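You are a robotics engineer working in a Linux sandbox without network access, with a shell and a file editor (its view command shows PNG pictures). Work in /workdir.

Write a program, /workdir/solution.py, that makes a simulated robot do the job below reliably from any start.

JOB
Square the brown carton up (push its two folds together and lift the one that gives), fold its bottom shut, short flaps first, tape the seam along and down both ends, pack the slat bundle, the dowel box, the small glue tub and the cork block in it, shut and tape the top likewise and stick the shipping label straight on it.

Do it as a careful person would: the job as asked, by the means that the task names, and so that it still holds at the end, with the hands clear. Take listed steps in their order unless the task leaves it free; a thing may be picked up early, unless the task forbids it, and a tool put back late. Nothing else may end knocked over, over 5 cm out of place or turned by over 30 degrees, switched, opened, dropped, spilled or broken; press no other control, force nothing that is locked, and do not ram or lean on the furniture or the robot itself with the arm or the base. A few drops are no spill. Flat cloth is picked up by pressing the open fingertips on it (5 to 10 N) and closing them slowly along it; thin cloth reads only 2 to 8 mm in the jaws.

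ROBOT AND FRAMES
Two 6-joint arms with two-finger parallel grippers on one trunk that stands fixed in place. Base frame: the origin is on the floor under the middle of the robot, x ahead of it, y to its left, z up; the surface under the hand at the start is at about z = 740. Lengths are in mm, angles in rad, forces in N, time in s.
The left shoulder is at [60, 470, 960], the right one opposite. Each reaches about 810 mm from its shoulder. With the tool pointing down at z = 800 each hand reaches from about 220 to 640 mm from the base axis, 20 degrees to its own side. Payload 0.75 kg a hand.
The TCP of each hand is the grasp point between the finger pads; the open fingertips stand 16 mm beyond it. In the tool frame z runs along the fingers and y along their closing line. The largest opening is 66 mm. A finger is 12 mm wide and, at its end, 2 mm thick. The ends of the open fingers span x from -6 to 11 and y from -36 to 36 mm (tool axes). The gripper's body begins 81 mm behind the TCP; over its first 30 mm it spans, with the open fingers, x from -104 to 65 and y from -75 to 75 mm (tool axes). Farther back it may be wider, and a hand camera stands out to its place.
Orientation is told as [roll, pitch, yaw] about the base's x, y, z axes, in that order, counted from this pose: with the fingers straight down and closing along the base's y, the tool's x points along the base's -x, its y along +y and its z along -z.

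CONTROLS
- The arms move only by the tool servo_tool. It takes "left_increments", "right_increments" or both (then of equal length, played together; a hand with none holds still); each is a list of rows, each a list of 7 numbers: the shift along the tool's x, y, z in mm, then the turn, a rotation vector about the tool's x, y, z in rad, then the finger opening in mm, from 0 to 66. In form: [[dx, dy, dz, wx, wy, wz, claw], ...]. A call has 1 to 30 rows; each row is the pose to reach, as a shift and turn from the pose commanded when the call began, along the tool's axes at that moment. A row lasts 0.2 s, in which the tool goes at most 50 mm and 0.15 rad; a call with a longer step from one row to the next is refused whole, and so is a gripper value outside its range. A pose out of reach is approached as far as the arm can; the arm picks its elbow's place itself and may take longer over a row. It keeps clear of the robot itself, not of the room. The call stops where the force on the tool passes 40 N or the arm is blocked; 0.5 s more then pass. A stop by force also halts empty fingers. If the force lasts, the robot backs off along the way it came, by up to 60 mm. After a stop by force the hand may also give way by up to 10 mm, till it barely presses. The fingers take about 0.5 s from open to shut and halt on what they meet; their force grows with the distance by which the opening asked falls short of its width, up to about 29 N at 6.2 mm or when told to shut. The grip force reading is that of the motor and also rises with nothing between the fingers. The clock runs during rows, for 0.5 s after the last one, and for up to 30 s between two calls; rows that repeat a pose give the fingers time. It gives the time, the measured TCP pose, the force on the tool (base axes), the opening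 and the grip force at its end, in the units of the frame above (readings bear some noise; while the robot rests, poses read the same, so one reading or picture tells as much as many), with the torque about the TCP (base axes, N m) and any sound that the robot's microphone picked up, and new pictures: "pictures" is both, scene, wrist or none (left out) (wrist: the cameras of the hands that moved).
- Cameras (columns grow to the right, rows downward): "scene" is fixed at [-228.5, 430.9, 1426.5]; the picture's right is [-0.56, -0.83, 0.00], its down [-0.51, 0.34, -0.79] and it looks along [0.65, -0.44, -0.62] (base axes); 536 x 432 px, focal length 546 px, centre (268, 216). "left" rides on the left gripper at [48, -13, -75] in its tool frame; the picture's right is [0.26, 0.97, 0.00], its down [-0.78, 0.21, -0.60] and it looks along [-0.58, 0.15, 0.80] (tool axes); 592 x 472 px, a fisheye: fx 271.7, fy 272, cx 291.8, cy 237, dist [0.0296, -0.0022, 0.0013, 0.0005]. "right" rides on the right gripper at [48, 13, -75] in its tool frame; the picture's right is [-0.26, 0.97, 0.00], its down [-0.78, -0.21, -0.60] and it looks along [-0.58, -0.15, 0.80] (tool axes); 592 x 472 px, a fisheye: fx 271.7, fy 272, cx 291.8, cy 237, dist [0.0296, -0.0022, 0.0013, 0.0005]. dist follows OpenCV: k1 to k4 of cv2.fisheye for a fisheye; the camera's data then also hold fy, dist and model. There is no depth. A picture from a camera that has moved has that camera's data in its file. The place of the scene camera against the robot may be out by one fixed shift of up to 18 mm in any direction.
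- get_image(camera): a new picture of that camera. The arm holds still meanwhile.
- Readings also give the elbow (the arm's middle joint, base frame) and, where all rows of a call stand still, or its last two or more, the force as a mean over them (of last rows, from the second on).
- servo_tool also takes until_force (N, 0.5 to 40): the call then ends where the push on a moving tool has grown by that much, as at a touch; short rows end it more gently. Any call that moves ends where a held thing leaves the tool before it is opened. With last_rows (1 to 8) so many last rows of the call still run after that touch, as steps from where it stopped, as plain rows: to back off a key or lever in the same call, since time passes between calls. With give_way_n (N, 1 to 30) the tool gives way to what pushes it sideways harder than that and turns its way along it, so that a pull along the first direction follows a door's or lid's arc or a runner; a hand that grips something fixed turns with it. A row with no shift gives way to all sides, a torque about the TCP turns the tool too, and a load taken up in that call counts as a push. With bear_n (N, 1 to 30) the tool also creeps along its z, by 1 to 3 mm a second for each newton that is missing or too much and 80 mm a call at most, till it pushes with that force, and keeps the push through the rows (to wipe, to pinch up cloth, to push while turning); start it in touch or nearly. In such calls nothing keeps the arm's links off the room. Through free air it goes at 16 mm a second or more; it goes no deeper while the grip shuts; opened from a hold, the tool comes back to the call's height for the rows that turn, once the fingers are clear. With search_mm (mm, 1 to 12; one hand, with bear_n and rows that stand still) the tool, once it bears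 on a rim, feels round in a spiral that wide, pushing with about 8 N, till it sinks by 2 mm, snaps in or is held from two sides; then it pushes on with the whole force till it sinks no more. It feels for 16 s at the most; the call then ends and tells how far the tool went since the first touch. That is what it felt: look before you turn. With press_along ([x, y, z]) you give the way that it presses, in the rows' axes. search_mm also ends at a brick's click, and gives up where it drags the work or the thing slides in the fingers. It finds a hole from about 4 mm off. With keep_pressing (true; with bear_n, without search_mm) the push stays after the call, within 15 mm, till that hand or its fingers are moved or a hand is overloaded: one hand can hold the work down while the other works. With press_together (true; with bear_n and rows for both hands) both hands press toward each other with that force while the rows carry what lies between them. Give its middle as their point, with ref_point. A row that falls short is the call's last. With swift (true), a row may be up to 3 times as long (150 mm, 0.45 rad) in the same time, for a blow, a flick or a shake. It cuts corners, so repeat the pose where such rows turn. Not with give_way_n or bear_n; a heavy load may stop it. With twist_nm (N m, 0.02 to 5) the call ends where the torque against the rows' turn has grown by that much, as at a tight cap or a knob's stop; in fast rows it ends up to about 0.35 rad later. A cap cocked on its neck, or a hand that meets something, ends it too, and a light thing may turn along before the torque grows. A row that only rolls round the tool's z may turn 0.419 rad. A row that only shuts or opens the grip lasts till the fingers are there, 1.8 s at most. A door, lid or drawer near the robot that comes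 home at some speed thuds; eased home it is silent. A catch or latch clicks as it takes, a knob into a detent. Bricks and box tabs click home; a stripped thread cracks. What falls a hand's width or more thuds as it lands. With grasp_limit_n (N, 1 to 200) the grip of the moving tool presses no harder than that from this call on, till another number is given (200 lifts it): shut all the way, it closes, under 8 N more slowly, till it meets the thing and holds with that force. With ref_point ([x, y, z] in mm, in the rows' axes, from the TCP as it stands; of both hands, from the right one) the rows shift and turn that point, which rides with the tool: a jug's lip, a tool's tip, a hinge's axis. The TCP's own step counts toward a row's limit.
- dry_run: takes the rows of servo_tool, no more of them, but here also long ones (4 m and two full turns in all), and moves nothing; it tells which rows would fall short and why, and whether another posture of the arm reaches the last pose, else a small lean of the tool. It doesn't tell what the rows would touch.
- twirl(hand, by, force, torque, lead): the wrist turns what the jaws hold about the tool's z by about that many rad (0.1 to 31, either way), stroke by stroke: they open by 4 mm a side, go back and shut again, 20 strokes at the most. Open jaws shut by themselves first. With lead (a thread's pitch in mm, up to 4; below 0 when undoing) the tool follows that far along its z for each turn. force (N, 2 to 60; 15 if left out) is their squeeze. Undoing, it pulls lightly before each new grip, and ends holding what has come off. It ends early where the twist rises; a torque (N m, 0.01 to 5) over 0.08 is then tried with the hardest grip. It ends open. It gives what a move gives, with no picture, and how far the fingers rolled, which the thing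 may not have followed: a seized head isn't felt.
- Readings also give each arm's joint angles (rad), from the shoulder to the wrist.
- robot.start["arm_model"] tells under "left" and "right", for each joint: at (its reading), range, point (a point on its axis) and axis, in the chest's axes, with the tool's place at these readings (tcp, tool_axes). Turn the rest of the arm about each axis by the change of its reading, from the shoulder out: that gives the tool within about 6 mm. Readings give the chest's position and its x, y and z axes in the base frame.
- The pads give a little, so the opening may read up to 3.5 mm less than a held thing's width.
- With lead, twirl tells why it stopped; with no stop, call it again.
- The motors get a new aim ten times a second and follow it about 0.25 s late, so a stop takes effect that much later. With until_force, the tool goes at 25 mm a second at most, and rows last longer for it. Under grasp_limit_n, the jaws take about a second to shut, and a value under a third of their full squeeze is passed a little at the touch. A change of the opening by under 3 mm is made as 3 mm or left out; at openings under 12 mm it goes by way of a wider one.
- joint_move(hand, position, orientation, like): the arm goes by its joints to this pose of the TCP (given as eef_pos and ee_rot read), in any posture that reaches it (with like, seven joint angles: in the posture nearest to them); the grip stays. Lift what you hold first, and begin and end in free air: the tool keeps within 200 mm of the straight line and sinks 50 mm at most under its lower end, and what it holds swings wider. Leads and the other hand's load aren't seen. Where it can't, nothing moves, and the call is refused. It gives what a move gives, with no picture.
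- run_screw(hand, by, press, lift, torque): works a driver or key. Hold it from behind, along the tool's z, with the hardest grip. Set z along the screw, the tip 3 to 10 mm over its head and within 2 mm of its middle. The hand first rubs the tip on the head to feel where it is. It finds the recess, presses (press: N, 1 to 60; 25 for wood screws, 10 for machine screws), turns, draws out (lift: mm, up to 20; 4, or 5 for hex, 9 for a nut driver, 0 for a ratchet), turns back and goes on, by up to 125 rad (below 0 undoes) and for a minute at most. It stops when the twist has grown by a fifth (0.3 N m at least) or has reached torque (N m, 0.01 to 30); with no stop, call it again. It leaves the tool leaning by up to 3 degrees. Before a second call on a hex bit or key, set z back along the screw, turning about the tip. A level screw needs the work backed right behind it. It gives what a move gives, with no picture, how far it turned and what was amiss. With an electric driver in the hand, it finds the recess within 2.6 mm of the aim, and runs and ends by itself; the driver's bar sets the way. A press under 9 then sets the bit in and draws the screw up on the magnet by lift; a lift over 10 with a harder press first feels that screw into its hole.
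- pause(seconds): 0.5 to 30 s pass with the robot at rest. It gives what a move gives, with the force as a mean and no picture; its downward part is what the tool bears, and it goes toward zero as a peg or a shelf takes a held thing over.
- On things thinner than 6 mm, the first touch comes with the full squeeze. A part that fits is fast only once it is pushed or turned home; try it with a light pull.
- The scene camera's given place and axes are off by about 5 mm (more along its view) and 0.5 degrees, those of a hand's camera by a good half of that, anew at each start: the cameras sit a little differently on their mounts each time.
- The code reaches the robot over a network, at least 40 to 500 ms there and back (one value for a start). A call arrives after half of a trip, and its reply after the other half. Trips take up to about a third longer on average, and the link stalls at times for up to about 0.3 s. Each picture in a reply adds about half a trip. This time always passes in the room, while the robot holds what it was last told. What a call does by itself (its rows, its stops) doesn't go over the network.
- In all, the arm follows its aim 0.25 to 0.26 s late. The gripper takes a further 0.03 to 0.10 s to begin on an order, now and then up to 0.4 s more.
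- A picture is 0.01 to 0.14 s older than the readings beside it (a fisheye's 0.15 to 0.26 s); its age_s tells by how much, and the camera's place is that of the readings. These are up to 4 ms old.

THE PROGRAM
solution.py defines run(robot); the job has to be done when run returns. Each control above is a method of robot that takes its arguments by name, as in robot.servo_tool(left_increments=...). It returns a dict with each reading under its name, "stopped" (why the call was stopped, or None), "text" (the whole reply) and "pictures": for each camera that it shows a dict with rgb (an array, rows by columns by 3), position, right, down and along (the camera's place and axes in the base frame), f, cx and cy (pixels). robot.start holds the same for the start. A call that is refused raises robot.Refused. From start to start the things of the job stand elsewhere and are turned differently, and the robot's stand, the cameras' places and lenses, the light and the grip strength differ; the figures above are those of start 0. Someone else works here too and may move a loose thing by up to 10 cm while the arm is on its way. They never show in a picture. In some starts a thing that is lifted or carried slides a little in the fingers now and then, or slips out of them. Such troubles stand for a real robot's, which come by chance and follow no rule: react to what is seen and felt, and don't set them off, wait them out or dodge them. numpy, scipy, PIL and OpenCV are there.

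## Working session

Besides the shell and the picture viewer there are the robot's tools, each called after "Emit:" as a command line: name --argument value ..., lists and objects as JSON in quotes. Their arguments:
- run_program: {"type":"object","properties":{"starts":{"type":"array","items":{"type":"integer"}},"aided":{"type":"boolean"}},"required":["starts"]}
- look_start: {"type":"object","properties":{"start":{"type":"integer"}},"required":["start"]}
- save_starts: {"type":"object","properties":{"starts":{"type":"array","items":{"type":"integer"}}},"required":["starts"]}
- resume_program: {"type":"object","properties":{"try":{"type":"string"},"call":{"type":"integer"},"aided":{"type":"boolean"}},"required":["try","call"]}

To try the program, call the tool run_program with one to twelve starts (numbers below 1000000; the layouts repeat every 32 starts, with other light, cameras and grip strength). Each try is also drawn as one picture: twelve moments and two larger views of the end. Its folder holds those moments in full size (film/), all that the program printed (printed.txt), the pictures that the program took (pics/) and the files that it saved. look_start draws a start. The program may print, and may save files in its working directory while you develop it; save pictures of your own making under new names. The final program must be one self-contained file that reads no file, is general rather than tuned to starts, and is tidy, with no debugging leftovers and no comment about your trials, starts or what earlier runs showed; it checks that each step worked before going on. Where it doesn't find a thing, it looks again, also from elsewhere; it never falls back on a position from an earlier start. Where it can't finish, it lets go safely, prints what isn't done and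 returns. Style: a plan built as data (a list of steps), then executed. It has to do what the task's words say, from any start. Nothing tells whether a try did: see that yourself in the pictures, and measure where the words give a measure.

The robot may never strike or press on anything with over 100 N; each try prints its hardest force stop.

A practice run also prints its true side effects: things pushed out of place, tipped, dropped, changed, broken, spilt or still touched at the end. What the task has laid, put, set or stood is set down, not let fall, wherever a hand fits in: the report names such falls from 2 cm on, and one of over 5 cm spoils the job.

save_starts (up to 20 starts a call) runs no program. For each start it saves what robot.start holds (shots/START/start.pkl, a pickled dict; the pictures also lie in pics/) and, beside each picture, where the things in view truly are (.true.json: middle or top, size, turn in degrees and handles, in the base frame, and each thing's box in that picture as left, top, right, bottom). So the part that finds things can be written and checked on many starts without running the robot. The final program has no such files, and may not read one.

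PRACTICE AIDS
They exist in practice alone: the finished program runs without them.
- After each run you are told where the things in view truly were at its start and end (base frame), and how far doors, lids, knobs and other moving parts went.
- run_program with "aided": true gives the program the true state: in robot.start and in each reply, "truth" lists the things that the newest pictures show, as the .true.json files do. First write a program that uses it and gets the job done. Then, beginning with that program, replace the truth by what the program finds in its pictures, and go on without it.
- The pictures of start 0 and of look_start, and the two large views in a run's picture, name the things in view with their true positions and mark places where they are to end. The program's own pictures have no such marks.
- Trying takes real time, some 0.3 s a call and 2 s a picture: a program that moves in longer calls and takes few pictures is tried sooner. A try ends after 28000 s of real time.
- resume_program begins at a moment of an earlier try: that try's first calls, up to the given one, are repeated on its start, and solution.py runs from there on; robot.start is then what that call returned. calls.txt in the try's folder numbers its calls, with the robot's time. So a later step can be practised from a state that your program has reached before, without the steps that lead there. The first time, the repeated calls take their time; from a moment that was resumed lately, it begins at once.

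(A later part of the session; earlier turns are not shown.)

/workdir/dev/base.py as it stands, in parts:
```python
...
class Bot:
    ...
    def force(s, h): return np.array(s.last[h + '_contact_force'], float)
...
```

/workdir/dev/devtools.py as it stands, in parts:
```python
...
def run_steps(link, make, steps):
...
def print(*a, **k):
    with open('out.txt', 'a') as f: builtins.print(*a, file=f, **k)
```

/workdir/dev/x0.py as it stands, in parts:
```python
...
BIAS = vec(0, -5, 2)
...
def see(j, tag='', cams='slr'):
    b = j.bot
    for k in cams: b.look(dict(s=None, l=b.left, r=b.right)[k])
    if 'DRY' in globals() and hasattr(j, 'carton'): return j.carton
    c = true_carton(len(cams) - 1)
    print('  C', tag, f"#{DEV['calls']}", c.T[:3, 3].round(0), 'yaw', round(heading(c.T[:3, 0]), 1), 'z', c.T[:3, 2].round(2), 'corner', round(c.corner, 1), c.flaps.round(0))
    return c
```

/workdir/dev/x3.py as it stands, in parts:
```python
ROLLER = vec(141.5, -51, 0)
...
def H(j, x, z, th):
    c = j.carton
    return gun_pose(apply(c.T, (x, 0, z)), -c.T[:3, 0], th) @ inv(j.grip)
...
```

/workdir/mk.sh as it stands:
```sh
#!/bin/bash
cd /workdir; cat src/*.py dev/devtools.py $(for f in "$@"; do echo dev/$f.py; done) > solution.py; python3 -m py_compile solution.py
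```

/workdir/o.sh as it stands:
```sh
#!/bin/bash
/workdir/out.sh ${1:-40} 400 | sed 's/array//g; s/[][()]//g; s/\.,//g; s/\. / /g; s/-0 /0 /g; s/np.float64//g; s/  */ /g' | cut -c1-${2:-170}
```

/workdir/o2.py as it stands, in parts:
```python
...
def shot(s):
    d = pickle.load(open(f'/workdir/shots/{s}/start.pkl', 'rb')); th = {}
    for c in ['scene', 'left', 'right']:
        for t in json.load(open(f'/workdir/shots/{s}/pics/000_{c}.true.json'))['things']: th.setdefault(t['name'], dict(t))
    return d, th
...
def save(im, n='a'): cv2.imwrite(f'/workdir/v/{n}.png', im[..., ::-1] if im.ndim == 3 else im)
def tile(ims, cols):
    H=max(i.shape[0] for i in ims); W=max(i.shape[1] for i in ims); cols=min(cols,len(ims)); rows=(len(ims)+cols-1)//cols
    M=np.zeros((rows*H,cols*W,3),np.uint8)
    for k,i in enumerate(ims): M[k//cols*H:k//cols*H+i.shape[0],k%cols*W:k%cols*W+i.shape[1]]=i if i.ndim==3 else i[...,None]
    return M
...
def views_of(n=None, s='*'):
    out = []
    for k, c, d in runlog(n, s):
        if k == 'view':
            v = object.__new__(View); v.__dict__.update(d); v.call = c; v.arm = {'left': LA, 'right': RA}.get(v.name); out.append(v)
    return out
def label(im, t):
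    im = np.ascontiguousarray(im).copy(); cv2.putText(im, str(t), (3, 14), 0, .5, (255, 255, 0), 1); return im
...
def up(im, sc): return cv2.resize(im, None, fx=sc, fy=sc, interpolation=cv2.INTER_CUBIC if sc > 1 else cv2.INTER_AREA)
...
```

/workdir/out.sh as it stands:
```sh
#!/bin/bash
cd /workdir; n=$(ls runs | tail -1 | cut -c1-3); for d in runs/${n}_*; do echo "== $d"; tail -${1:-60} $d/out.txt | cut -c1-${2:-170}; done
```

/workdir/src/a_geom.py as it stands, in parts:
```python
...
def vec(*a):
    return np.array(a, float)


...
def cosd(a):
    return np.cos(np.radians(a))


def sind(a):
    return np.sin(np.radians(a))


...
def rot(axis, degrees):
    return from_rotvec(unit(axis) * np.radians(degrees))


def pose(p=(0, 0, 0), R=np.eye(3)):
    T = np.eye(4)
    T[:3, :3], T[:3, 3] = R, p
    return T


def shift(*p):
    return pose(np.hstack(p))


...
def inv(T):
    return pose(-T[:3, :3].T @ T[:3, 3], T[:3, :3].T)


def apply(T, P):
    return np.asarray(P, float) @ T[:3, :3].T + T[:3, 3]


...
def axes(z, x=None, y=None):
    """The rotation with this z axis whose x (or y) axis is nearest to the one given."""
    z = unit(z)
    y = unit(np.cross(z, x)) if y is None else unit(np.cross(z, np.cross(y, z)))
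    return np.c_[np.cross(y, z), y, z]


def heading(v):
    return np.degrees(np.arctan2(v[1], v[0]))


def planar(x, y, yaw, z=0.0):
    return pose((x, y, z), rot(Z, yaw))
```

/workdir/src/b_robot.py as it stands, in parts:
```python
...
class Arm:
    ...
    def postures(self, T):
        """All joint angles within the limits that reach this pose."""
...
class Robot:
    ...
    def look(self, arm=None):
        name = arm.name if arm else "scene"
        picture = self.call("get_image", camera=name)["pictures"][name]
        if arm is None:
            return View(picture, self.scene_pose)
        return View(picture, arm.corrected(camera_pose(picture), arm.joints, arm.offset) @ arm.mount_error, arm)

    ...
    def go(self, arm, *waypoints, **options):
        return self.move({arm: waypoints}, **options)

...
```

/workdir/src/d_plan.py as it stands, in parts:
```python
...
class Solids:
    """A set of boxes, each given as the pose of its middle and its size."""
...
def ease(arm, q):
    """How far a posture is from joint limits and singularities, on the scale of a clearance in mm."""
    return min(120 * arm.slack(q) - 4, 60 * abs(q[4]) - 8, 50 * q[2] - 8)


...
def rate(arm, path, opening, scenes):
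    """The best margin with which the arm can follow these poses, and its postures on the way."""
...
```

Emit:
resume_program --try "053_start15" --call 273 --aided true

```text
start 15: the program ran to its end; ended at 545 s after 5 calls; force stops 0; side effects: pk gun is still touched; picture: runs/054_start15/film.png
truly, at the start (base frame, mm): brown carton middle [433.0, 75.0, 742.0], turned -90.0 degrees; slat bundle middle [451.0, 364.0, 755.0], turned -178.0 degrees; brown carton inside top [393.0, 75.0, 818.0], turned -90.0 degrees; dowel box middle [431.0, 476.0, 757.0], turned 71.0 degrees; small glue tub middle [609.0, 54.0, 757.0], turned 3.0 degrees; cork block middle [610.0, 206.0, 754.0], turned 98.0 degrees; shipping label middle [493.0, -445.0, 815.0], turned -90.0 degrees; brown carton back bottom flap middle [349.0, -75.0, 751.0], turned to 0.0 degrees (shut 90.0, open 0.0); brown carton back wall middle [433.0, -75.0, 751.0], turned to 178.0 degrees (shut 90.0, open 0.0); brown carton left wall middle [433.0, 110.0, 748.0], turned to 2.0 degrees (shut 90.0, open 0.0); brown carton left top flap middle [513.0, 110.0, 748.0], turned to 0.0 degrees (shut 90.0, open 0.0); brown carton left bottom flap middle [353.0, 110.0, 748.0], turned to 0.0 degrees (shut 90.0, open 0.0); brown carton front bottom flap middle [349.0, 75.0, 742.0], turned to 0.0 degrees (shut 90.0, open 0.0); brown carton back top flap middle [517.0, -75.0, 751.0], turned to 0.0 degrees (shut 90.0, open 0.0); brown carton front top flap middle [517.0, 75.0, 742.0], turned to 0.0 degrees (shut 90.0, open 0.0); red tape gun middle [462.0, -291.0, 769.0], turned 10.0 degrees
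truly, at the end (base frame, mm): slat bundle middle [451.0, 364.0, 755.0], turned -178.0 degrees; brown carton inside top [408.0, -45.0, 901.0], turned -44.0 degrees; dowel box middle [431.0, 476.0, 757.0], turned 71.0 degrees; small glue tub middle [609.0, 54.0, 757.0], turned 3.0 degrees; cork block middle [610.0, 206.0, 754.0], turned 98.0 degrees; shipping label middle [493.0, -445.0, 815.0], turned -90.0 degrees; red tape gun middle [360.0, 87.0, 1373.0], turned 18.0 degrees; brown carton left wall middle [330.0, 31.0, 861.0], turned to 87.5 degrees (shut 90.0, open 0.0); brown carton left bottom flap middle [356.0, 3.0, 903.0], turned to 90.7 degrees (shut 90.0, open 0.0)
truly, parts that move: brown carton back bottom flap turns from 90 (shut) to 0 (open) degrees: 0 at the start, 0 to 90.4 on the way, 90.3 at the end; brown carton back wall turns from 90 (shut) to 0 (open) degrees: 178 at the start, 92.5 to 178 on the way, 92.5 at the end; brown carton left wall turns from 90 (shut) to 0 (open) degrees: 2 at the start, 2 to 87.5 on the way, 87.5 at the end; brown carton left top flap turns from 90 (shut) to 0 (open) degrees: 0 at the start, 0 to 0 on the way, -0 at the end; brown carton left bottom flap turns from 90 (shut) to 0 (open) degrees: 0 at the start, 0 to 90.7 on the way, 90.7 at the end; brown carton front bottom flap turns from 90 (shut) to 0 (open) degrees: 0 at the start, 0 to 90.3 on the way, 90.3 at the end; brown carton back top flap turns from 90 (shut) to 0 (open) degrees: 0 at the start, -0.9 to 0.4 on the way, 0.4 at the end; brown carton front top flap turns from 90 (shut) to 0 (open) degrees: 0 at the start, 0 to 0 on the way, 0 at the end
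```

```bash
cd /workdir; ./o.sh 20 300; tail -8 runs/054_start15/calls.txt | cut -c1-250
```

```text
== runs/054_start15
 ~~~~~~^^^^^^^^^^^^^^^^^^
 File "solution.py", line 611, in travel
 robot.jumparm, stepsstraight-1
 ~~~~~~~~~~^^^^^^^^^^^^^^^^^^^^^^^^^^
 File "solution.py", line 278, in jump
 self.call"joint_move", hand=arm.name, position=T:3, 3.tolist, orientation=angles.tolist,
 ~~~~~~~~~^^^^^^^^^^^^^^^^^^^^^^^^^^^^^^^^^^^^^^^^^^^^^^^^^^^^^^^^^^^^^^^^^^^^^^^^^^^^^^^^^^^^^^
 like=np.insertq, 2, 0.tolist
 ^^^^^^^^^^^^^^^^^^^^^^^^^^^^^^^^^
 File "solution.py", line 660, in _devcall
 r = _callself, control, **a
 File "solution.py", line 259, in call
 reply = getattrself.link, control**arguments
 return self._answer
 ~~~~~~~~~~~~^^
 raise Refusedgot"refused"
Refused: it found no way there; nothing moved

270 532.5 s get_image
271 534.3 s servo_tool
272 534.4 s get_image
273 534.5 s get_image
274 537.5 s servo_tool
275 540.7 s servo_tool
276 541.8 s servo_tool
277 545.1 s servo_tool
```

View /workdir/runs/054_start15/film.png

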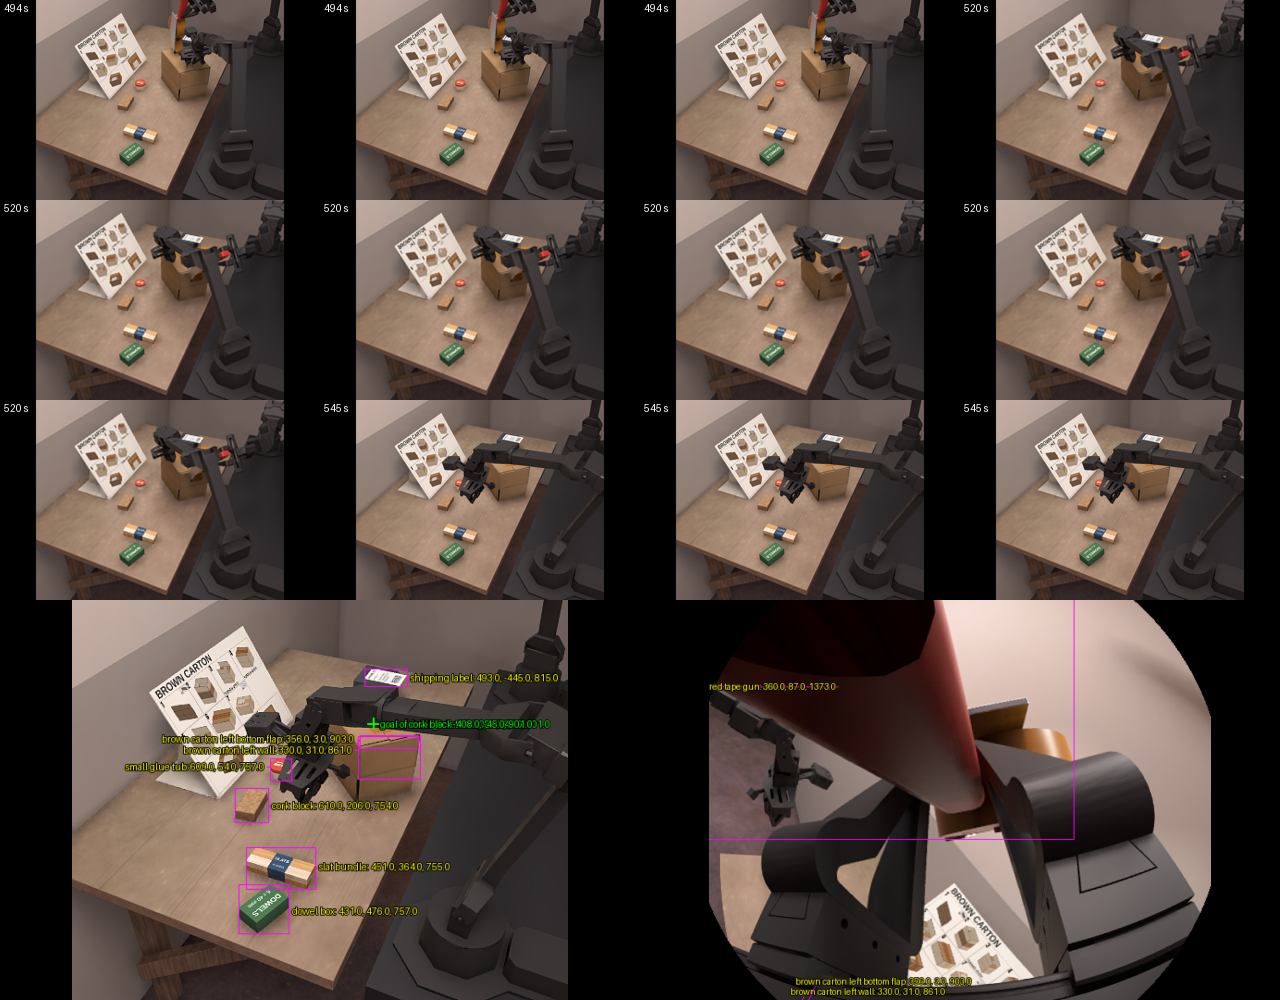

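```bash
cd /workdir && rm -f v/a.png; python3 -c "
from o2 import *
im=cv2.imread(sorted(glob.glob('runs/054_start15/film/*.png'))[-1])[...,::-1]; print(im.shape)
vs=[v for v in views_of(53) if v.name=='left']
ims=[up(im[90:230,240:400],3.4)]+[label(v.rgb,v.call) for v in vs if v.call in (238,246,249,258,273)]
save(tile(ims,3))
"
```

```text
(400, 640, 3)
```

View /workdir/v/a.png

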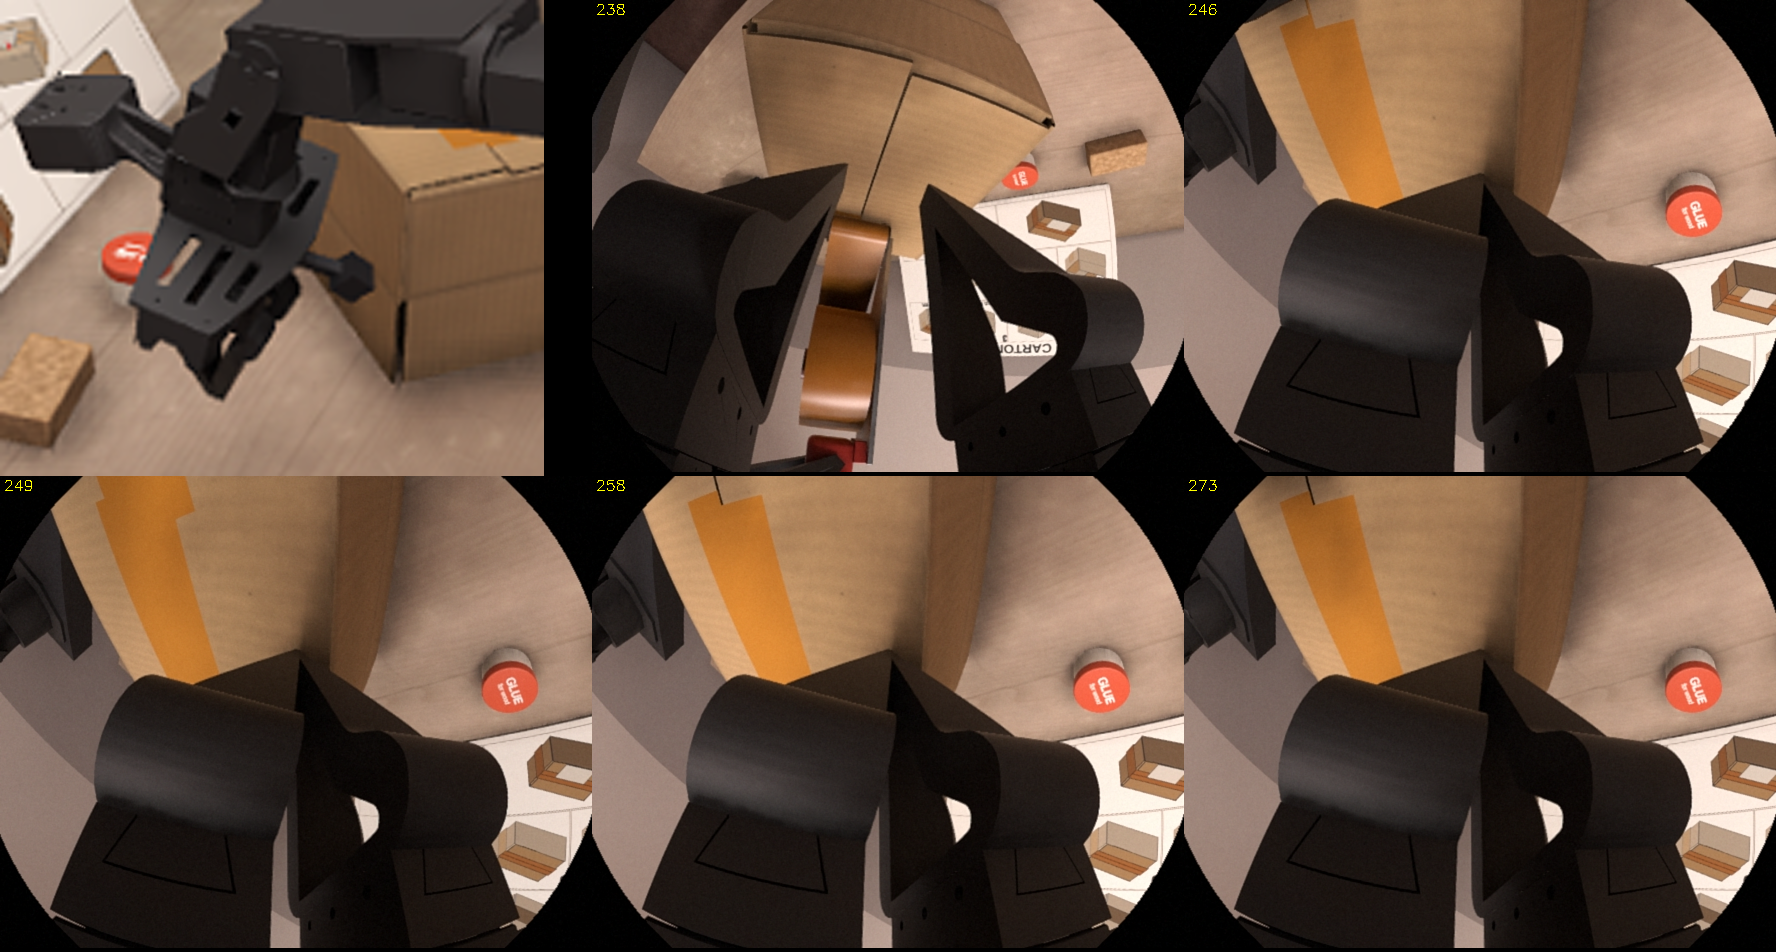

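```bash
cd /workdir && for r in 051 052; do grep -n "heard\|^press\|^up\|^top\|^end\|^arc\|^down\|^left off" runs/${r}_start15/out.txt | cut -c1-110; done; grep -n "b.go(R" runs/052_start15/solution.py | tail -8 | cut -c1-260; rm -f v/a.png; python3 -c "
from o2 import *
vs=[v for v in views_of(52) if v.name=='left']; print([v.call for v in vs])
v1=[v for v in views_of(51) if v.name=='right']; print([v.call for v in v1])
save(tile([label(v.rgb,v.call) for v in vs[1:3]+v1[-4:]],3))
"
```

```text
5:up #214 r [ 418. -321.  917.] err [-1.8 -0.4 -6.4] [-0.1  0.9 -0.2] F [-0. -0. -8.] w 21.6 32.4
8:press [-1. -0.  1.] [129.  -0.  -6.] [ 7.  0. -7.] []  C  #222 [409. -54. 864.] yaw -44.8 z [-0.01  0.01  1.
9:up [-11.   2.   0.] [119.   2.  36.] [ 4.  1. -9.] []  C  #226 [409. -54. 864.] yaw -44.7 z [-0.01  0.01  1.
10:  ! 227 None ['heard: rip']
11:top [ 3. -2. -2.] [74. -4. 57.] [ 2. -8. -6.] []  C  #230 [408. -54. 863.] yaw -44.8 z [ 0. -0.  1.] corner
12:  ! 231 None ['heard: rip']
13:top2 [ 4. -2. -1.] [61. -2. 58.] [ 0.  1. -4.] []  C  #234 [408. -54. 863.] yaw -44.8 z [ 0. -0.  1.] corne
2:  ! 235 None ['heard: rip']
3:left off [ 5. -1. -1.] [41. -2. 58.] [ 3. -7. -2.] []  C  #238 [409. -52. 863.] yaw -44.1 z [ 0. -0.  1.] co
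7:  ! 242 None ['heard: rip, rip']
11:  ! 245 None ['heard: rip']
12:end [ 0. -1. -2.] [-100.   -2.   57.] [ 10. -11.  -6.] []  C  #247 [410. -52. 863.] yaw -44.1 z [-0.  0.  1
15:  ! 248 None ['heard: rip']
19:  ! 251 None ['heard: rip']
20:down [14. 10. 33.] [-104.   19.   33.] [-2.  3. 12.] []  C  #253 [410. -51. 863.] yaw -44.2 z [-0. -0.  1.]
24:  ! 254 None ['heard: rip']
852:    b.go(R, *[(H(j, 112 + 13 * cosd(a), 45 + 13 * sind(a), 22), -4 * (u * cosd(a) + Z * sind(a))) for a in (0, 30, 60, 90)], (H(j, 100, 59, 22), -8 * Z), H(j, 70, 59, 22), step=5, hold=2); show('top')
853:    b.go(R, H(j, 55, 59, 12), step=5, hold=2); show('top2')
861:    b.go(R, -12 * Z, H(j, 35, 59, 12), step=5, hold=2)
864:    b.go(R, H(j, -30, 59, 25), step=8, hold=2); show('mid')
865:    b.go(R, (H(j, -100, 59, 45), -8 * Z), step=8, hold=2); show('end')
866:    b.go(R, *[(H(j, -112 + 13 * cosd(a), 45 + 13 * sind(a), 45), -4 * (u * cosd(a) + Z * sind(a))) for a in (90, 120, 150, 180)], step=4, hold=2); show('corner')
867:    b.go(R, H(j, -125, -5, 45), step=5, hold=2); show('down')
871:        b.go(R, H(j, -125 - max(0, 35 - th) * .43, -5, th), step=5, hold=2); st(th, R); see(j, '', 'sl')
[238, 244, 247, 250, 253, 256, 259, 262, 265]
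[222, 226, 230, 234]
```

View /workdir/v/a.png

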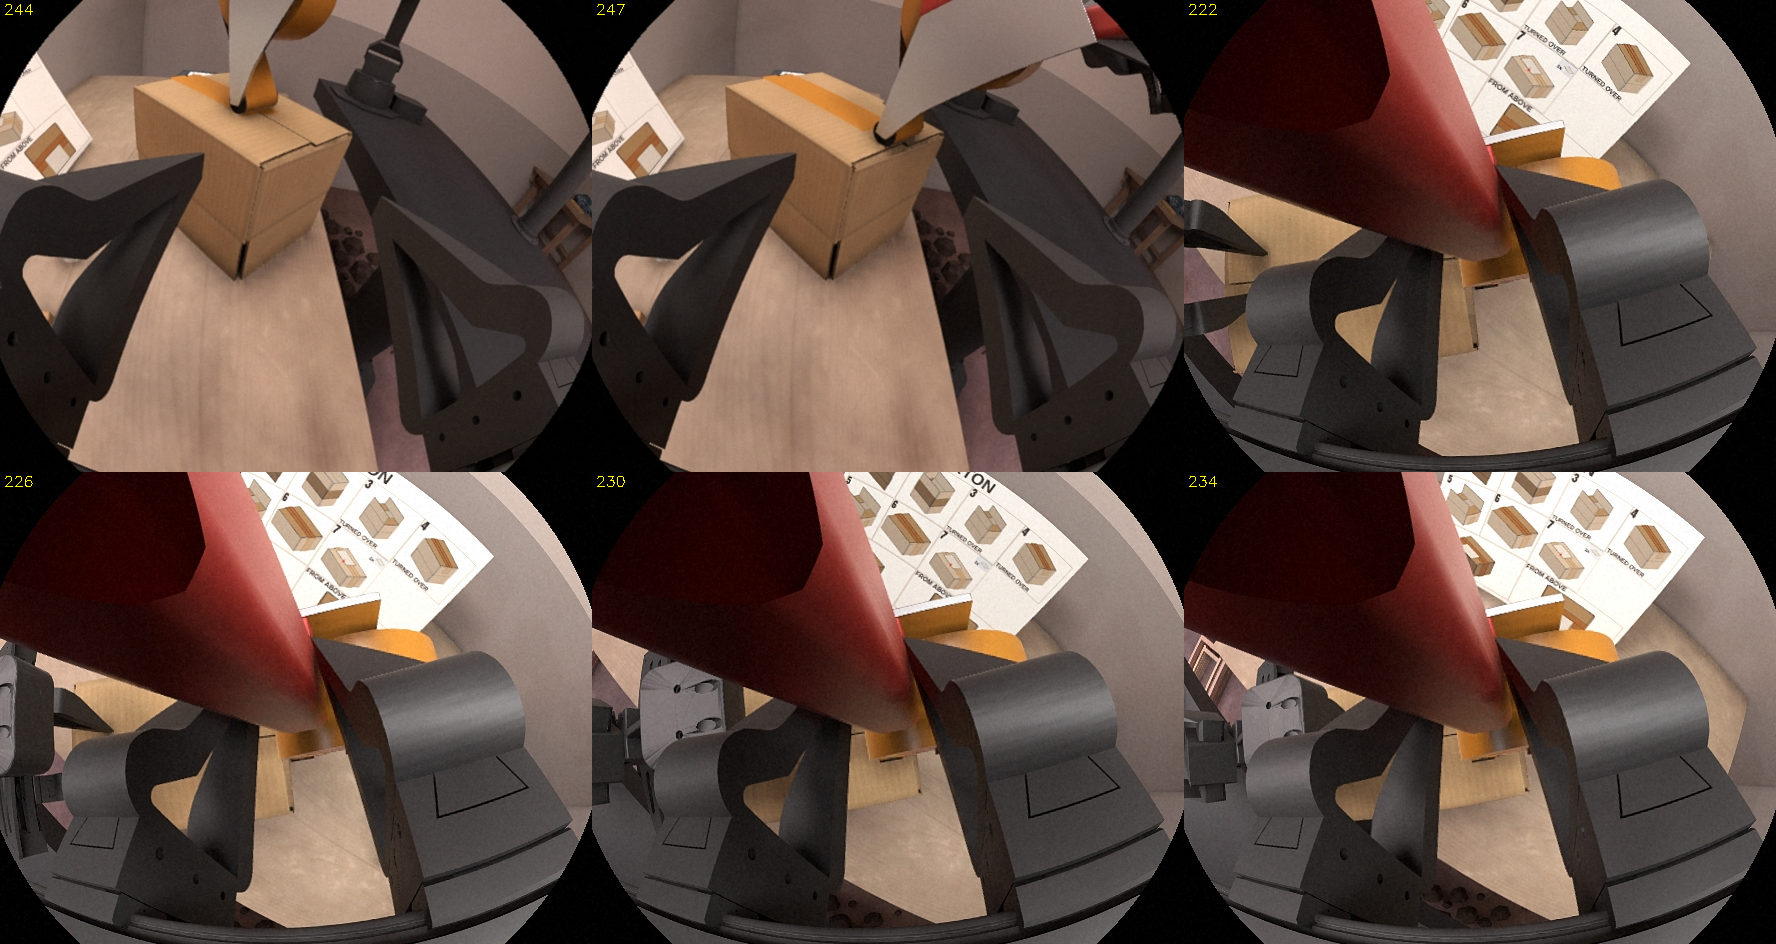

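```bash
cd /workdir
cat > dev/x5.py <<'EOF'
def ftest(j):
    b = j.bot; L, R = b.arms; c = j.carton; u = c.T[:3, 0]
    def rol():
        t = TRUTH['red tape gun']; G = inv(R.now @ j.grip); a, h = apply(G, [t['centre'] + BIAS, t['handles'][0] + BIAS])
        return round(heading(a - h) - heading(vec(94, 17)), 1), round(a[2] - h[2])
    def sweep(s, th, fs):
        for f in fs:
            F, P = [], []
            for z in (-8, 20):
                b.go(R, -s * f * u, H(j, s * 126, z, th), step=5, hold=2); F.append(R.force @ c.T[:3, :3]); P.append(apply(inv(c.T) @ R.now @ j.grip, ROLLER)[0].round())
            b.look(R); print(s, th, f, 'F', np.mean(F, 0).round(1), P, 'gun', rol(), R.width, TRUTH['brown carton left wall']['centre'])
    b.go(R, H(j, -150, 20, 60), H(j, -130, 20, 60), step=10)
    sweep(-1, 60, (3, 5, 7, 9, 12)); b.look()
    b.go(R, 0 * Z, H(j, -150, 20, 60), step=10); b.go(R, H(j, -150, 90, 50), step=10); b.look(); b.go(R, H(j, -60, 110, 35), H(j, 50, 100, 22), H(j, 150, 90, 22), H(j, 150, 20, 22), H(j, 130, 20, 22), step=15); see(j)
    sweep(1, 22, (3, 5, 7, 9, 12)); see(j)
def run(link): run_steps(link, Job, 'cal square more stand short long gpick tape1 tape2 cut ftest')
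EOF
./mk.sh x0 x3 x5 && python3 dry.py 53 cut | cut -c1-150 | tail -8
```

```text
FAILURE ftest the right hand cannot reach [ 208.  146. 1009.] [ 1.63  1.18  0.17  1.97 -1.62  0.22]
```

```bash
cd /workdir && sed -i 's/20, 60)/20, 52)/g; s/sweep(-1, 60/sweep(-1, 52/; s/H(j, -150, 20, 52)/H(j, -140, 20, 48)/g; s/H(j, -150, 90, 50)/H(j, -140, 90, 42)/' dev/x5.py && ./mk.sh x0 x3 x5 && python3 dry.py 53 cut | cut -c1-150 | tail -3
```

```text
1 22 9 F [ 6.7 -9.5 -6.6] [np.float64(126.0), np.float64(126.0)] gun (np.float64(-4.0), 0) 0.0 [330.0, 31.0, 861.0]
1 22 12 F [ 6.7 -9.5 -6.6] [np.float64(126.0), np.float64(126.0)] gun (np.float64(-4.0), 0) 0.0 [330.0, 31.0, 861.0]
ok ftest 62.8
```

Emit:
resume_program --try "053_start15" --call 273 --aided true

```text
start 15: the program ran to its end; ended at 599 s after 43 calls; force stops 0; side effects: pk carton back bottom is still touched; pk gun is still touched; picture: runs/055_start15/film.png
truly, at the start (base frame, mm): brown carton middle [433.0, 75.0, 742.0], turned -90.0 degrees; slat bundle middle [451.0, 364.0, 755.0], turned -178.0 degrees; brown carton inside top [393.0, 75.0, 818.0], turned -90.0 degrees; dowel box middle [431.0, 476.0, 757.0], turned 71.0 degrees; small glue tub middle [609.0, 54.0, 757.0], turned 3.0 degrees; cork block middle [610.0, 206.0, 754.0], turned 98.0 degrees; shipping label middle [493.0, -445.0, 815.0], turned -90.0 degrees; brown carton back bottom flap middle [349.0, -75.0, 751.0], turned to 0.0 degrees (shut 90.0, open 0.0); brown carton back wall middle [433.0, -75.0, 751.0], turned to 178.0 degrees (shut 90.0, open 0.0); brown carton left wall middle [433.0, 110.0, 748.0], turned to 2.0 degrees (shut 90.0, open 0.0); brown carton left top flap middle [513.0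, 110.0, 748.0], turned to 0.0 degrees (shut 90.0, open 0.0); brown carton left bottom flap middle [353.0, 110.0, 748.0], turned to 0.0 degrees (shut 90.0, open 0.0); brown carton front bottom flap middle [349.0, 75.0, 742.0], turned to 0.0 degrees (shut 90.0, open 0.0); brown carton back top flap middle [517.0, -75.0, 751.0], turned to 0.0 degrees (shut 90.0, open 0.0); brown carton front top flap middle [517.0, 75.0, 742.0], turned to 0.0 degrees (shut 90.0, open 0.0); red tape gun middle [462.0, -291.0, 769.0], turned 10.0 degrees
truly, at the end (base frame, mm): brown carton middle [352.0, -100.0, 861.0], turned -44.0 degrees; slat bundle middle [451.0, 364.0, 755.0], turned -178.0 degrees; brown carton inside top [405.0, -46.0, 901.0], turned -44.0 degrees; dowel box middle [431.0, 476.0, 757.0], turned 71.0 degrees; small glue tub middle [609.0, 54.0, 757.0], turned 3.0 degrees; cork block middle [610.0, 206.0, 754.0], turned 98.0 degrees; shipping label middle [493.0, -445.0, 815.0], turned -90.0 degrees; brown carton back bottom flap middle [437.0, -22.0, 907.0], turned to 90.3 degrees (shut 90.0, open 0.0); brown carton back wall middle [463.0, 5.0, 861.0], turned to 92.4 degrees (shut 90.0, open 0.0); red tape gun middle [492.0, -113.0, 1031.0], turned -39.0 degrees; brown carton left bottom flap middle [354.0, 3.0, 903.0], turned to 90.7 degrees (shut 90.0, open 0.0); brown carton front bottom flap middle [378.0, -73.0, 907.0], turned to 90.1 degrees (shut 90.0, open 0.0); brown carton right bottom flap middle [461.0, -98.0, 902.0], turned to 91.2 degrees (shut 90.0, open 0.0); brown carton left wall middle [328.0, 31.0, 861.0], turned to 87.6 degrees (shut 90.0, open 0.0); brown carton back top flap middle [463.0, 5.0, 778.0], turned to -0.0 degrees (shut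 90.0, open 0.0); brown carton right wall middle [487.0, -126.0, 861.0], turned to 87.6 degrees (shut 90.0, open 0.0)
truly, parts that move: brown carton back bottom flap turns from 90 (shut) to 0 (open) degrees: 0 at the start, 0 to 90.3 on the way, 90.3 at the end; brown carton back wall turns from 90 (shut) to 0 (open) degrees: 178 at the start, 92.4 to 178 on the way, 92.4 at the end; brown carton left wall turns from 90 (shut) to 0 (open) degrees: 2 at the start, 2 to 87.6 on the way, 87.6 at the end; brown carton left top flap turns from 90 (shut) to 0 (open) degrees: 0 at the start, 0 to 0 on the way, -0 at the end; brown carton left bottom flap turns from 90 (shut) to 0 (open) degrees: 0 at the start, 0 to 90.7 on the way, 90.7 at the end; brown carton front bottom flap turns from 90 (shut) to 0 (open) degrees: 0 at the start, 0 to 90.3 on the way, 90.1 at the end; brown carton back top flap turns from 90 (shut) to 0 (open) degrees: 0 at the start, 0 to 0.5 on the way, -0 at the end; brown carton front top flap turns from 90 (shut) to 0 (open) degrees: 0 at the start, 0 to 1.9 on the way, 1.4 at the end
```

```bash
cd /workdir && ./o.sh 50 150
```

```text
== runs/055_start15
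restored 053_start15/ck_534.3_277.pkl cut 0.2
-1 52 3 F -4.5 1.2 -6.2 -129.0, -127.0 gun -0.9, 0 21.9 330.0, 31.0, 861.0
-1 52 5 F -4.4 0.5 -3 -125.0, -124.0 gun -2.5, 0 22.1 330.0, 31.0, 861.0
 ! 281 None 'heard: rip'
-1 52 7 F 1.7 -5.9 -4.7 -121.0, -119.0 gun -4.6, 0 22.5 330.0, 31.0, 861.0
 ! 284 None 'heard: rip'
-1 52 9 F -4.2 -0.7 -4.8 -114.0, -113.0 gun -6.6, 0 23.2 330.0, 31.0, 861.0
 ! 288 None 'heard: snap'
-1 52 12 F 0.1 -7.5 -4.8 -111.0, -110.0 gun -7.2, 1 23.7 330.0, 29.0, 862.0
 C #298 411 -53 863 yaw -43.5 z 0 0 1 corner 87.6 90 91 90 91 0 0 1 -0.
1 22 3 F 3.2 1 -4.4 131.0, 124.0 gun 0.4, 0 21.6 330.0, 29.0, 861.0
1 22 5 F 3.5 1.8 -4 127.0, 119.0 gun 1.9, -1 21.6 329.0, 30.0, 861.0
1 22 7 F 3.3 1.2 -3.3 121.0, 116.0 gun 3.5, -1 22.1 329.0, 30.0, 861.0
1 22 9 F 4.7 0.7 -3 117.0, 110.0 gun 4.9, -2 22.3 329.0, 30.0, 861.0
1 22 12 F 5.7 -0.1 -1.6 111.0, 104.0 gun 6.6, -2 22.8 328.0, 31.0, 861.0
 C #316 407 -52 863 yaw -44.5 z 0 0 1 corner 87.6 90 91 90 91 0 0 1 -0.
CK ftest call 316 t=598
```

```bash
cd /workdir && rm -f v/a.png; python3 -c "
from o2 import *
vs=views_of(55); print([(v.call,v.name) for v in vs])
s=[v for v in vs if v.name=='scene']
r=[v for v in vs if v.name=='right']
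save(tile([label(up(v.rgb[110:250,230:400],3.4),v.call) for v in s[-3:]]+[label(v.rgb,v.call) for v in (r[2],r[4],r[-1])],3))
"
```

```text
[(277, 'right'), (280, 'right'), (283, 'right'), (286, 'right'), (289, 'right'), (290, 'scene'), (293, 'scene'), (296, 'scene'), (297, 'left'), (298, 'right'), (301, 'right'), (304, 'right'), (307, 'right'), (310, 'right'), (313, 'right'), (314, 'scene'), (315, 'left'), (316, 'right')]
```

View /workdir/v/a.png

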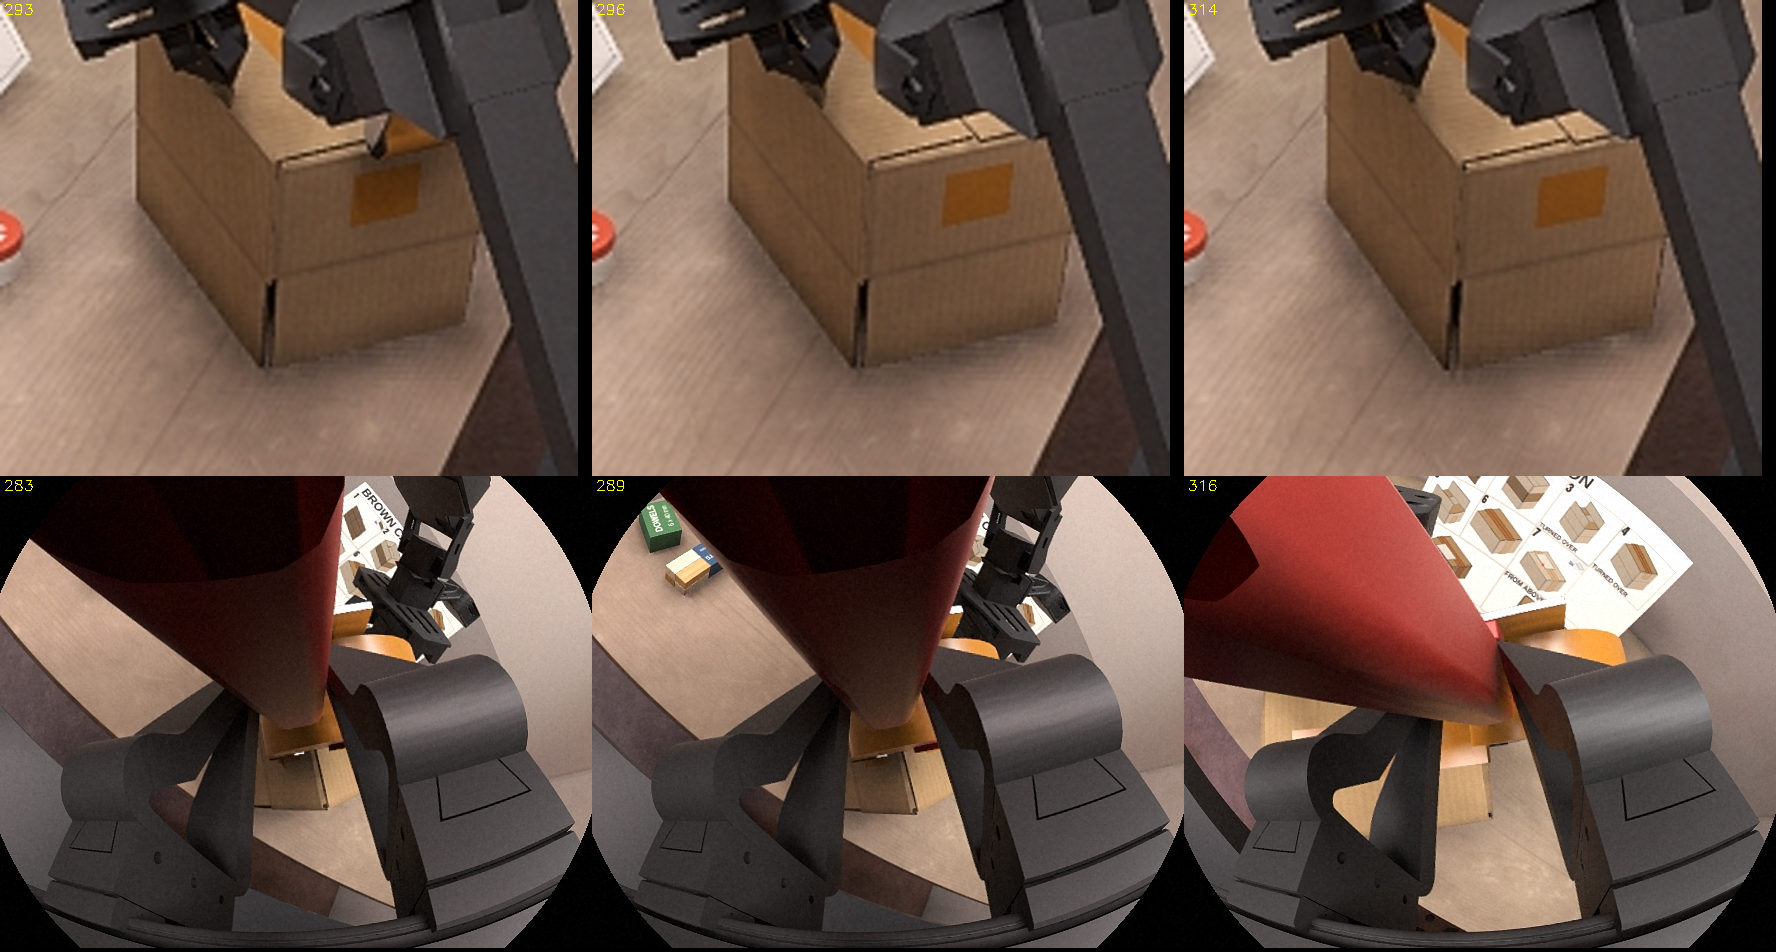

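```bash
cd /workdir
cat > design2.py <<'EOF'
from o2 import *
ROLLER = vec(141.5, -51, 0)
def gun_pose(p, t, theta): return pose(p, axes(np.cross(Z, t), x=-cosd(theta) * Z - sind(theta) * t)) @ shift(-ROLLER)
sc = Solids([])
for s, beta in ((1,45),(-1,45),(-1,55)):
    grip = pose(vec(-46, -17, 2), axes(vec(sind(beta), 0, -cosd(beta)), y=s*Y))
    print('grip', s, beta)
    for yaw in (-20,-30,-45,-60,-75):
        row=[]
        for xc in (370,410,450):
            for yc in (-120,-80,-40,0):
                ms=[]
                for zc in (863,788):
                    T=planar(xc,yc,yaw,zc); H=lambda x,z,th: gun_pose(apply(T,(x,0,z)),-T[:3,0],th)@grip
                    path=[H(140,-8,8),H(100,-8,8),H(100,45,8),H(108,70,10),H(0,59,15),H(-108,59,25),H(-140,55,50),H(-110,40,56),H(-110,-10,56)]
                    ms.append(rate(RA,path,20,[sc]*len(path))[0])
                row.append('%3s'%(round(min(ms)) if min(ms)>-99 else '.'))
            row.append('|')
        print(yaw,' '.join(row))
for s in (1,-1):
    grip = pose(vec(-46, -17, 2), axes(vec(1, 0, -1), y=s*Y)); o=[]
    for k in range(32):
        t=shot(k)[1]['red tape gun']; P=pose(t['centre'],rot(Z,t['yaw']))@grip
        m,qs=rate(RA,[P,shift(0,0,50)@P],40,[sc]*2); o.append((int(t['centre'][0]),int(t['centre'][1]),int(t['yaw']),round(m) if qs else None))
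    print(s,o if s==1 else [x[3] for x in o])
EOF
python3 design2.py
```

```text
grip 1 45
-20   .   .   .   . |   .   .   .   . |   .   .   .   . |
-30   .   .   .   . |   .   .   .   . |   .   .   .   . |
-45   .   .   .   . |   .   .   .   . |   .   .   .   . |
-60   .   .   .   . |   .   .   .   . |   .   .   .   . |
-75   .   .   .   . |   .   .   .   . |   .   .   .   . |
grip -1 45
-20  21  21  22  25 |  23  23  24  27 |  19  22  25  16 |
-30  19  17  17  18 |  21  21  21  22 |  22  24  26  27 |
-45   9  10   .   . |  11  12   .   . |  15  15   .   . |
-60   .   .   .   . |   .   .   .   . |   .   .   .   . |
-75   .   .   .   . |   .   .   .   . |   .   .   .   . |
grip -1 55
-20  35  35  36  35 |  36  38  32  12 |  35  26   .   . |
-30  29  30  32   . |  33  34  35  16 |  37  38  26   . |
-45  25   .   .   . |  27   .   .   . |  30   .   .   . |
-60   .   .   .   . |   .   .   .   . |   .   .   .   . |
-75   .   .   .   . |   .   .   .   . |   .   .   .   . |Traceback (most recent call last):
  File "/workdir/design2.py", line 23, in <module>
    t=shot(k)[1]['red tape gun']; P=pose(t['centre'],rot(Z,t['yaw']))@grip
      ~~~~~~~~~~^^^^^^^^^^^^^^^^
KeyError: 'red tape gun'
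```

```bash
cd /workdir && cat > design3.py <<'EOF'
from o2 import *
sc = Solids([])
S=[shot(k)[1] for k in range(32)]
print([k for k in range(32) if 'red tape gun' not in S[k]])
for k in range(32):
    t=S[k].get('red tape gun')
    if not t: continue
    o=[]
    for s,beta in ((1,45),(-1,30),(-1,38),(-1,45)):
        grip = pose(vec(-46, -17, 2), axes(vec(sind(beta), 0, -cosd(beta)), y=s*Y)); P=pose(t['centre'],rot(Z,t['yaw']))@grip
        qs=RA.postures(P); q=max(qs,key=lambda q:ease(RA,q)) if qs else None
        o.append((round(ease(RA,q)),q[3:].round(1).tolist()) if qs else None)
    l=S[k].get('shipping label',{}); c=S[k].get('brown carton',{})
    print(k,[int(x) for x in t['centre'][:2]],int(t['yaw']),[x and x[0] for x in o],o[-1] and o[-1][1],'lab',l.get('centre',[0,0])[:2],l.get('yaw'),'cart',c.get('centre',[0,0])[:2],c.get('yaw'))
EOF
python3 design3.py | sed 's/\.0//g'
```

```text
[4, 6, 7, 11, 12, 14, 23, 26, 28, 29]
0 [489, -379] 2 [26, 0, 13, 23] [-2.8, 0.6, -0.1] lab [438, -535] -85 cart [425, 41] -72
1 [483, -215] 15 [19, 3, 9, 19] [-2.5, 0.5, -0.3] lab [642, -399] -91 cart [426, 124] -58
2 [518, -211] 19 [14, 1, 3, 14] [-2.7, 0.4, -0.3] lab [396, -437] -116 cart [406, 92] -104
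3 [460, -231] -1 [27, 14, 19, 27] [-1.9, 0.6, -0.5] lab [393, -426] -65 cart [429, 84] -116
5 [609, -200] 4 [13, 18, 12, 13] [-1.6, 0.4, -1.1] lab [610, -351] -93 cart [445, 234] -76
8 [512, -306] 1 [22, 5, 11, 22] [-2.4, 0.5, -0.3] lab [552, -498] -68 cart [0, 0] None
9 [509, -398] -3 [24, 0, 11, 24] [-2.7, 0.5, -0.2] lab [534, -564] -117 cart [0, 0] None
10 [448, -270] 16 [26, 1, 13, 26] [-2.8, 0.6, -0.1] lab [503, -483] -92 cart [330, 74] -95
13 [469, -195] 6 [24, 12, 16, 24] [-2, 0.5, -0.6] lab [449, -406] -127 cart [416, 151] -98
15 [462, -291] 10 [26, 2, 14, 26] [-2.7, 0.6, -0.2] lab [493, -445] -90 cart [433, 75] -90
16 [447, -185] 6 [26, 13, 18, 26] [-1.9, 0.6, -0.5] lab [404, -354] -95 cart [353, 137] -97
17 [531, -237] -1 [21, 13, 15, 21] [-1.9, 0.5, -0.7] lab [394, -417] -116 cart [403, 99] -69
18 [542, -156] 0 [24, 22, 21, 24] [-1.5, 0.5, -1] lab [489, -360] -89 cart [0, 0] None
19 [496, -402] -1 [26, 0, 13, 23] [-2.8, 0.6, -0.1] lab [509, -571] -83 cart [320, -34] -97
20 [440, -283] -3 [30, 12, 20, 30] [-2.1, 0.6, -0.3] lab [329, -475] -97 cart [359, 31] -105
21 [571, -373] 11 [13, -2, 1, 0] [3, 0.4, 0.1] lab [631, -584] -91 cart [463, 4] -82
22 [462, -241] 10 [24, 5, 13, 24] [-2.4, 0.5, -0.3] lab [493, -395] -90 cart [442, 113] -95
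24 [462, -341] 10 [28, 1, 15, 11] [-2.9, 0.6, -0.1] lab [493, -495] -90 cart [433, 25] -90
25 [513, -339] -1 [22, 3, 11, 22] [-2.5, 0.5, -0.3] lab [409, -521] -107 cart [406, 24] -83
27 [499, -170] 4 [23, 16, 17, 23] [-1.8, 0.5, -0.8] lab [545, -418] -120 cart [410, 186] -84
30 [566, -226] 11 [11, 7, 4, 11] [-2.3, 0.3, -0.6] lab [481, -422] -86 cart [436, 163] -66
31 [492, -278] 6 [22, 4, 12, 22] [-2.4, 0.5, -0.3] lab [649, -482] -67 cart [410, 58] -70
```

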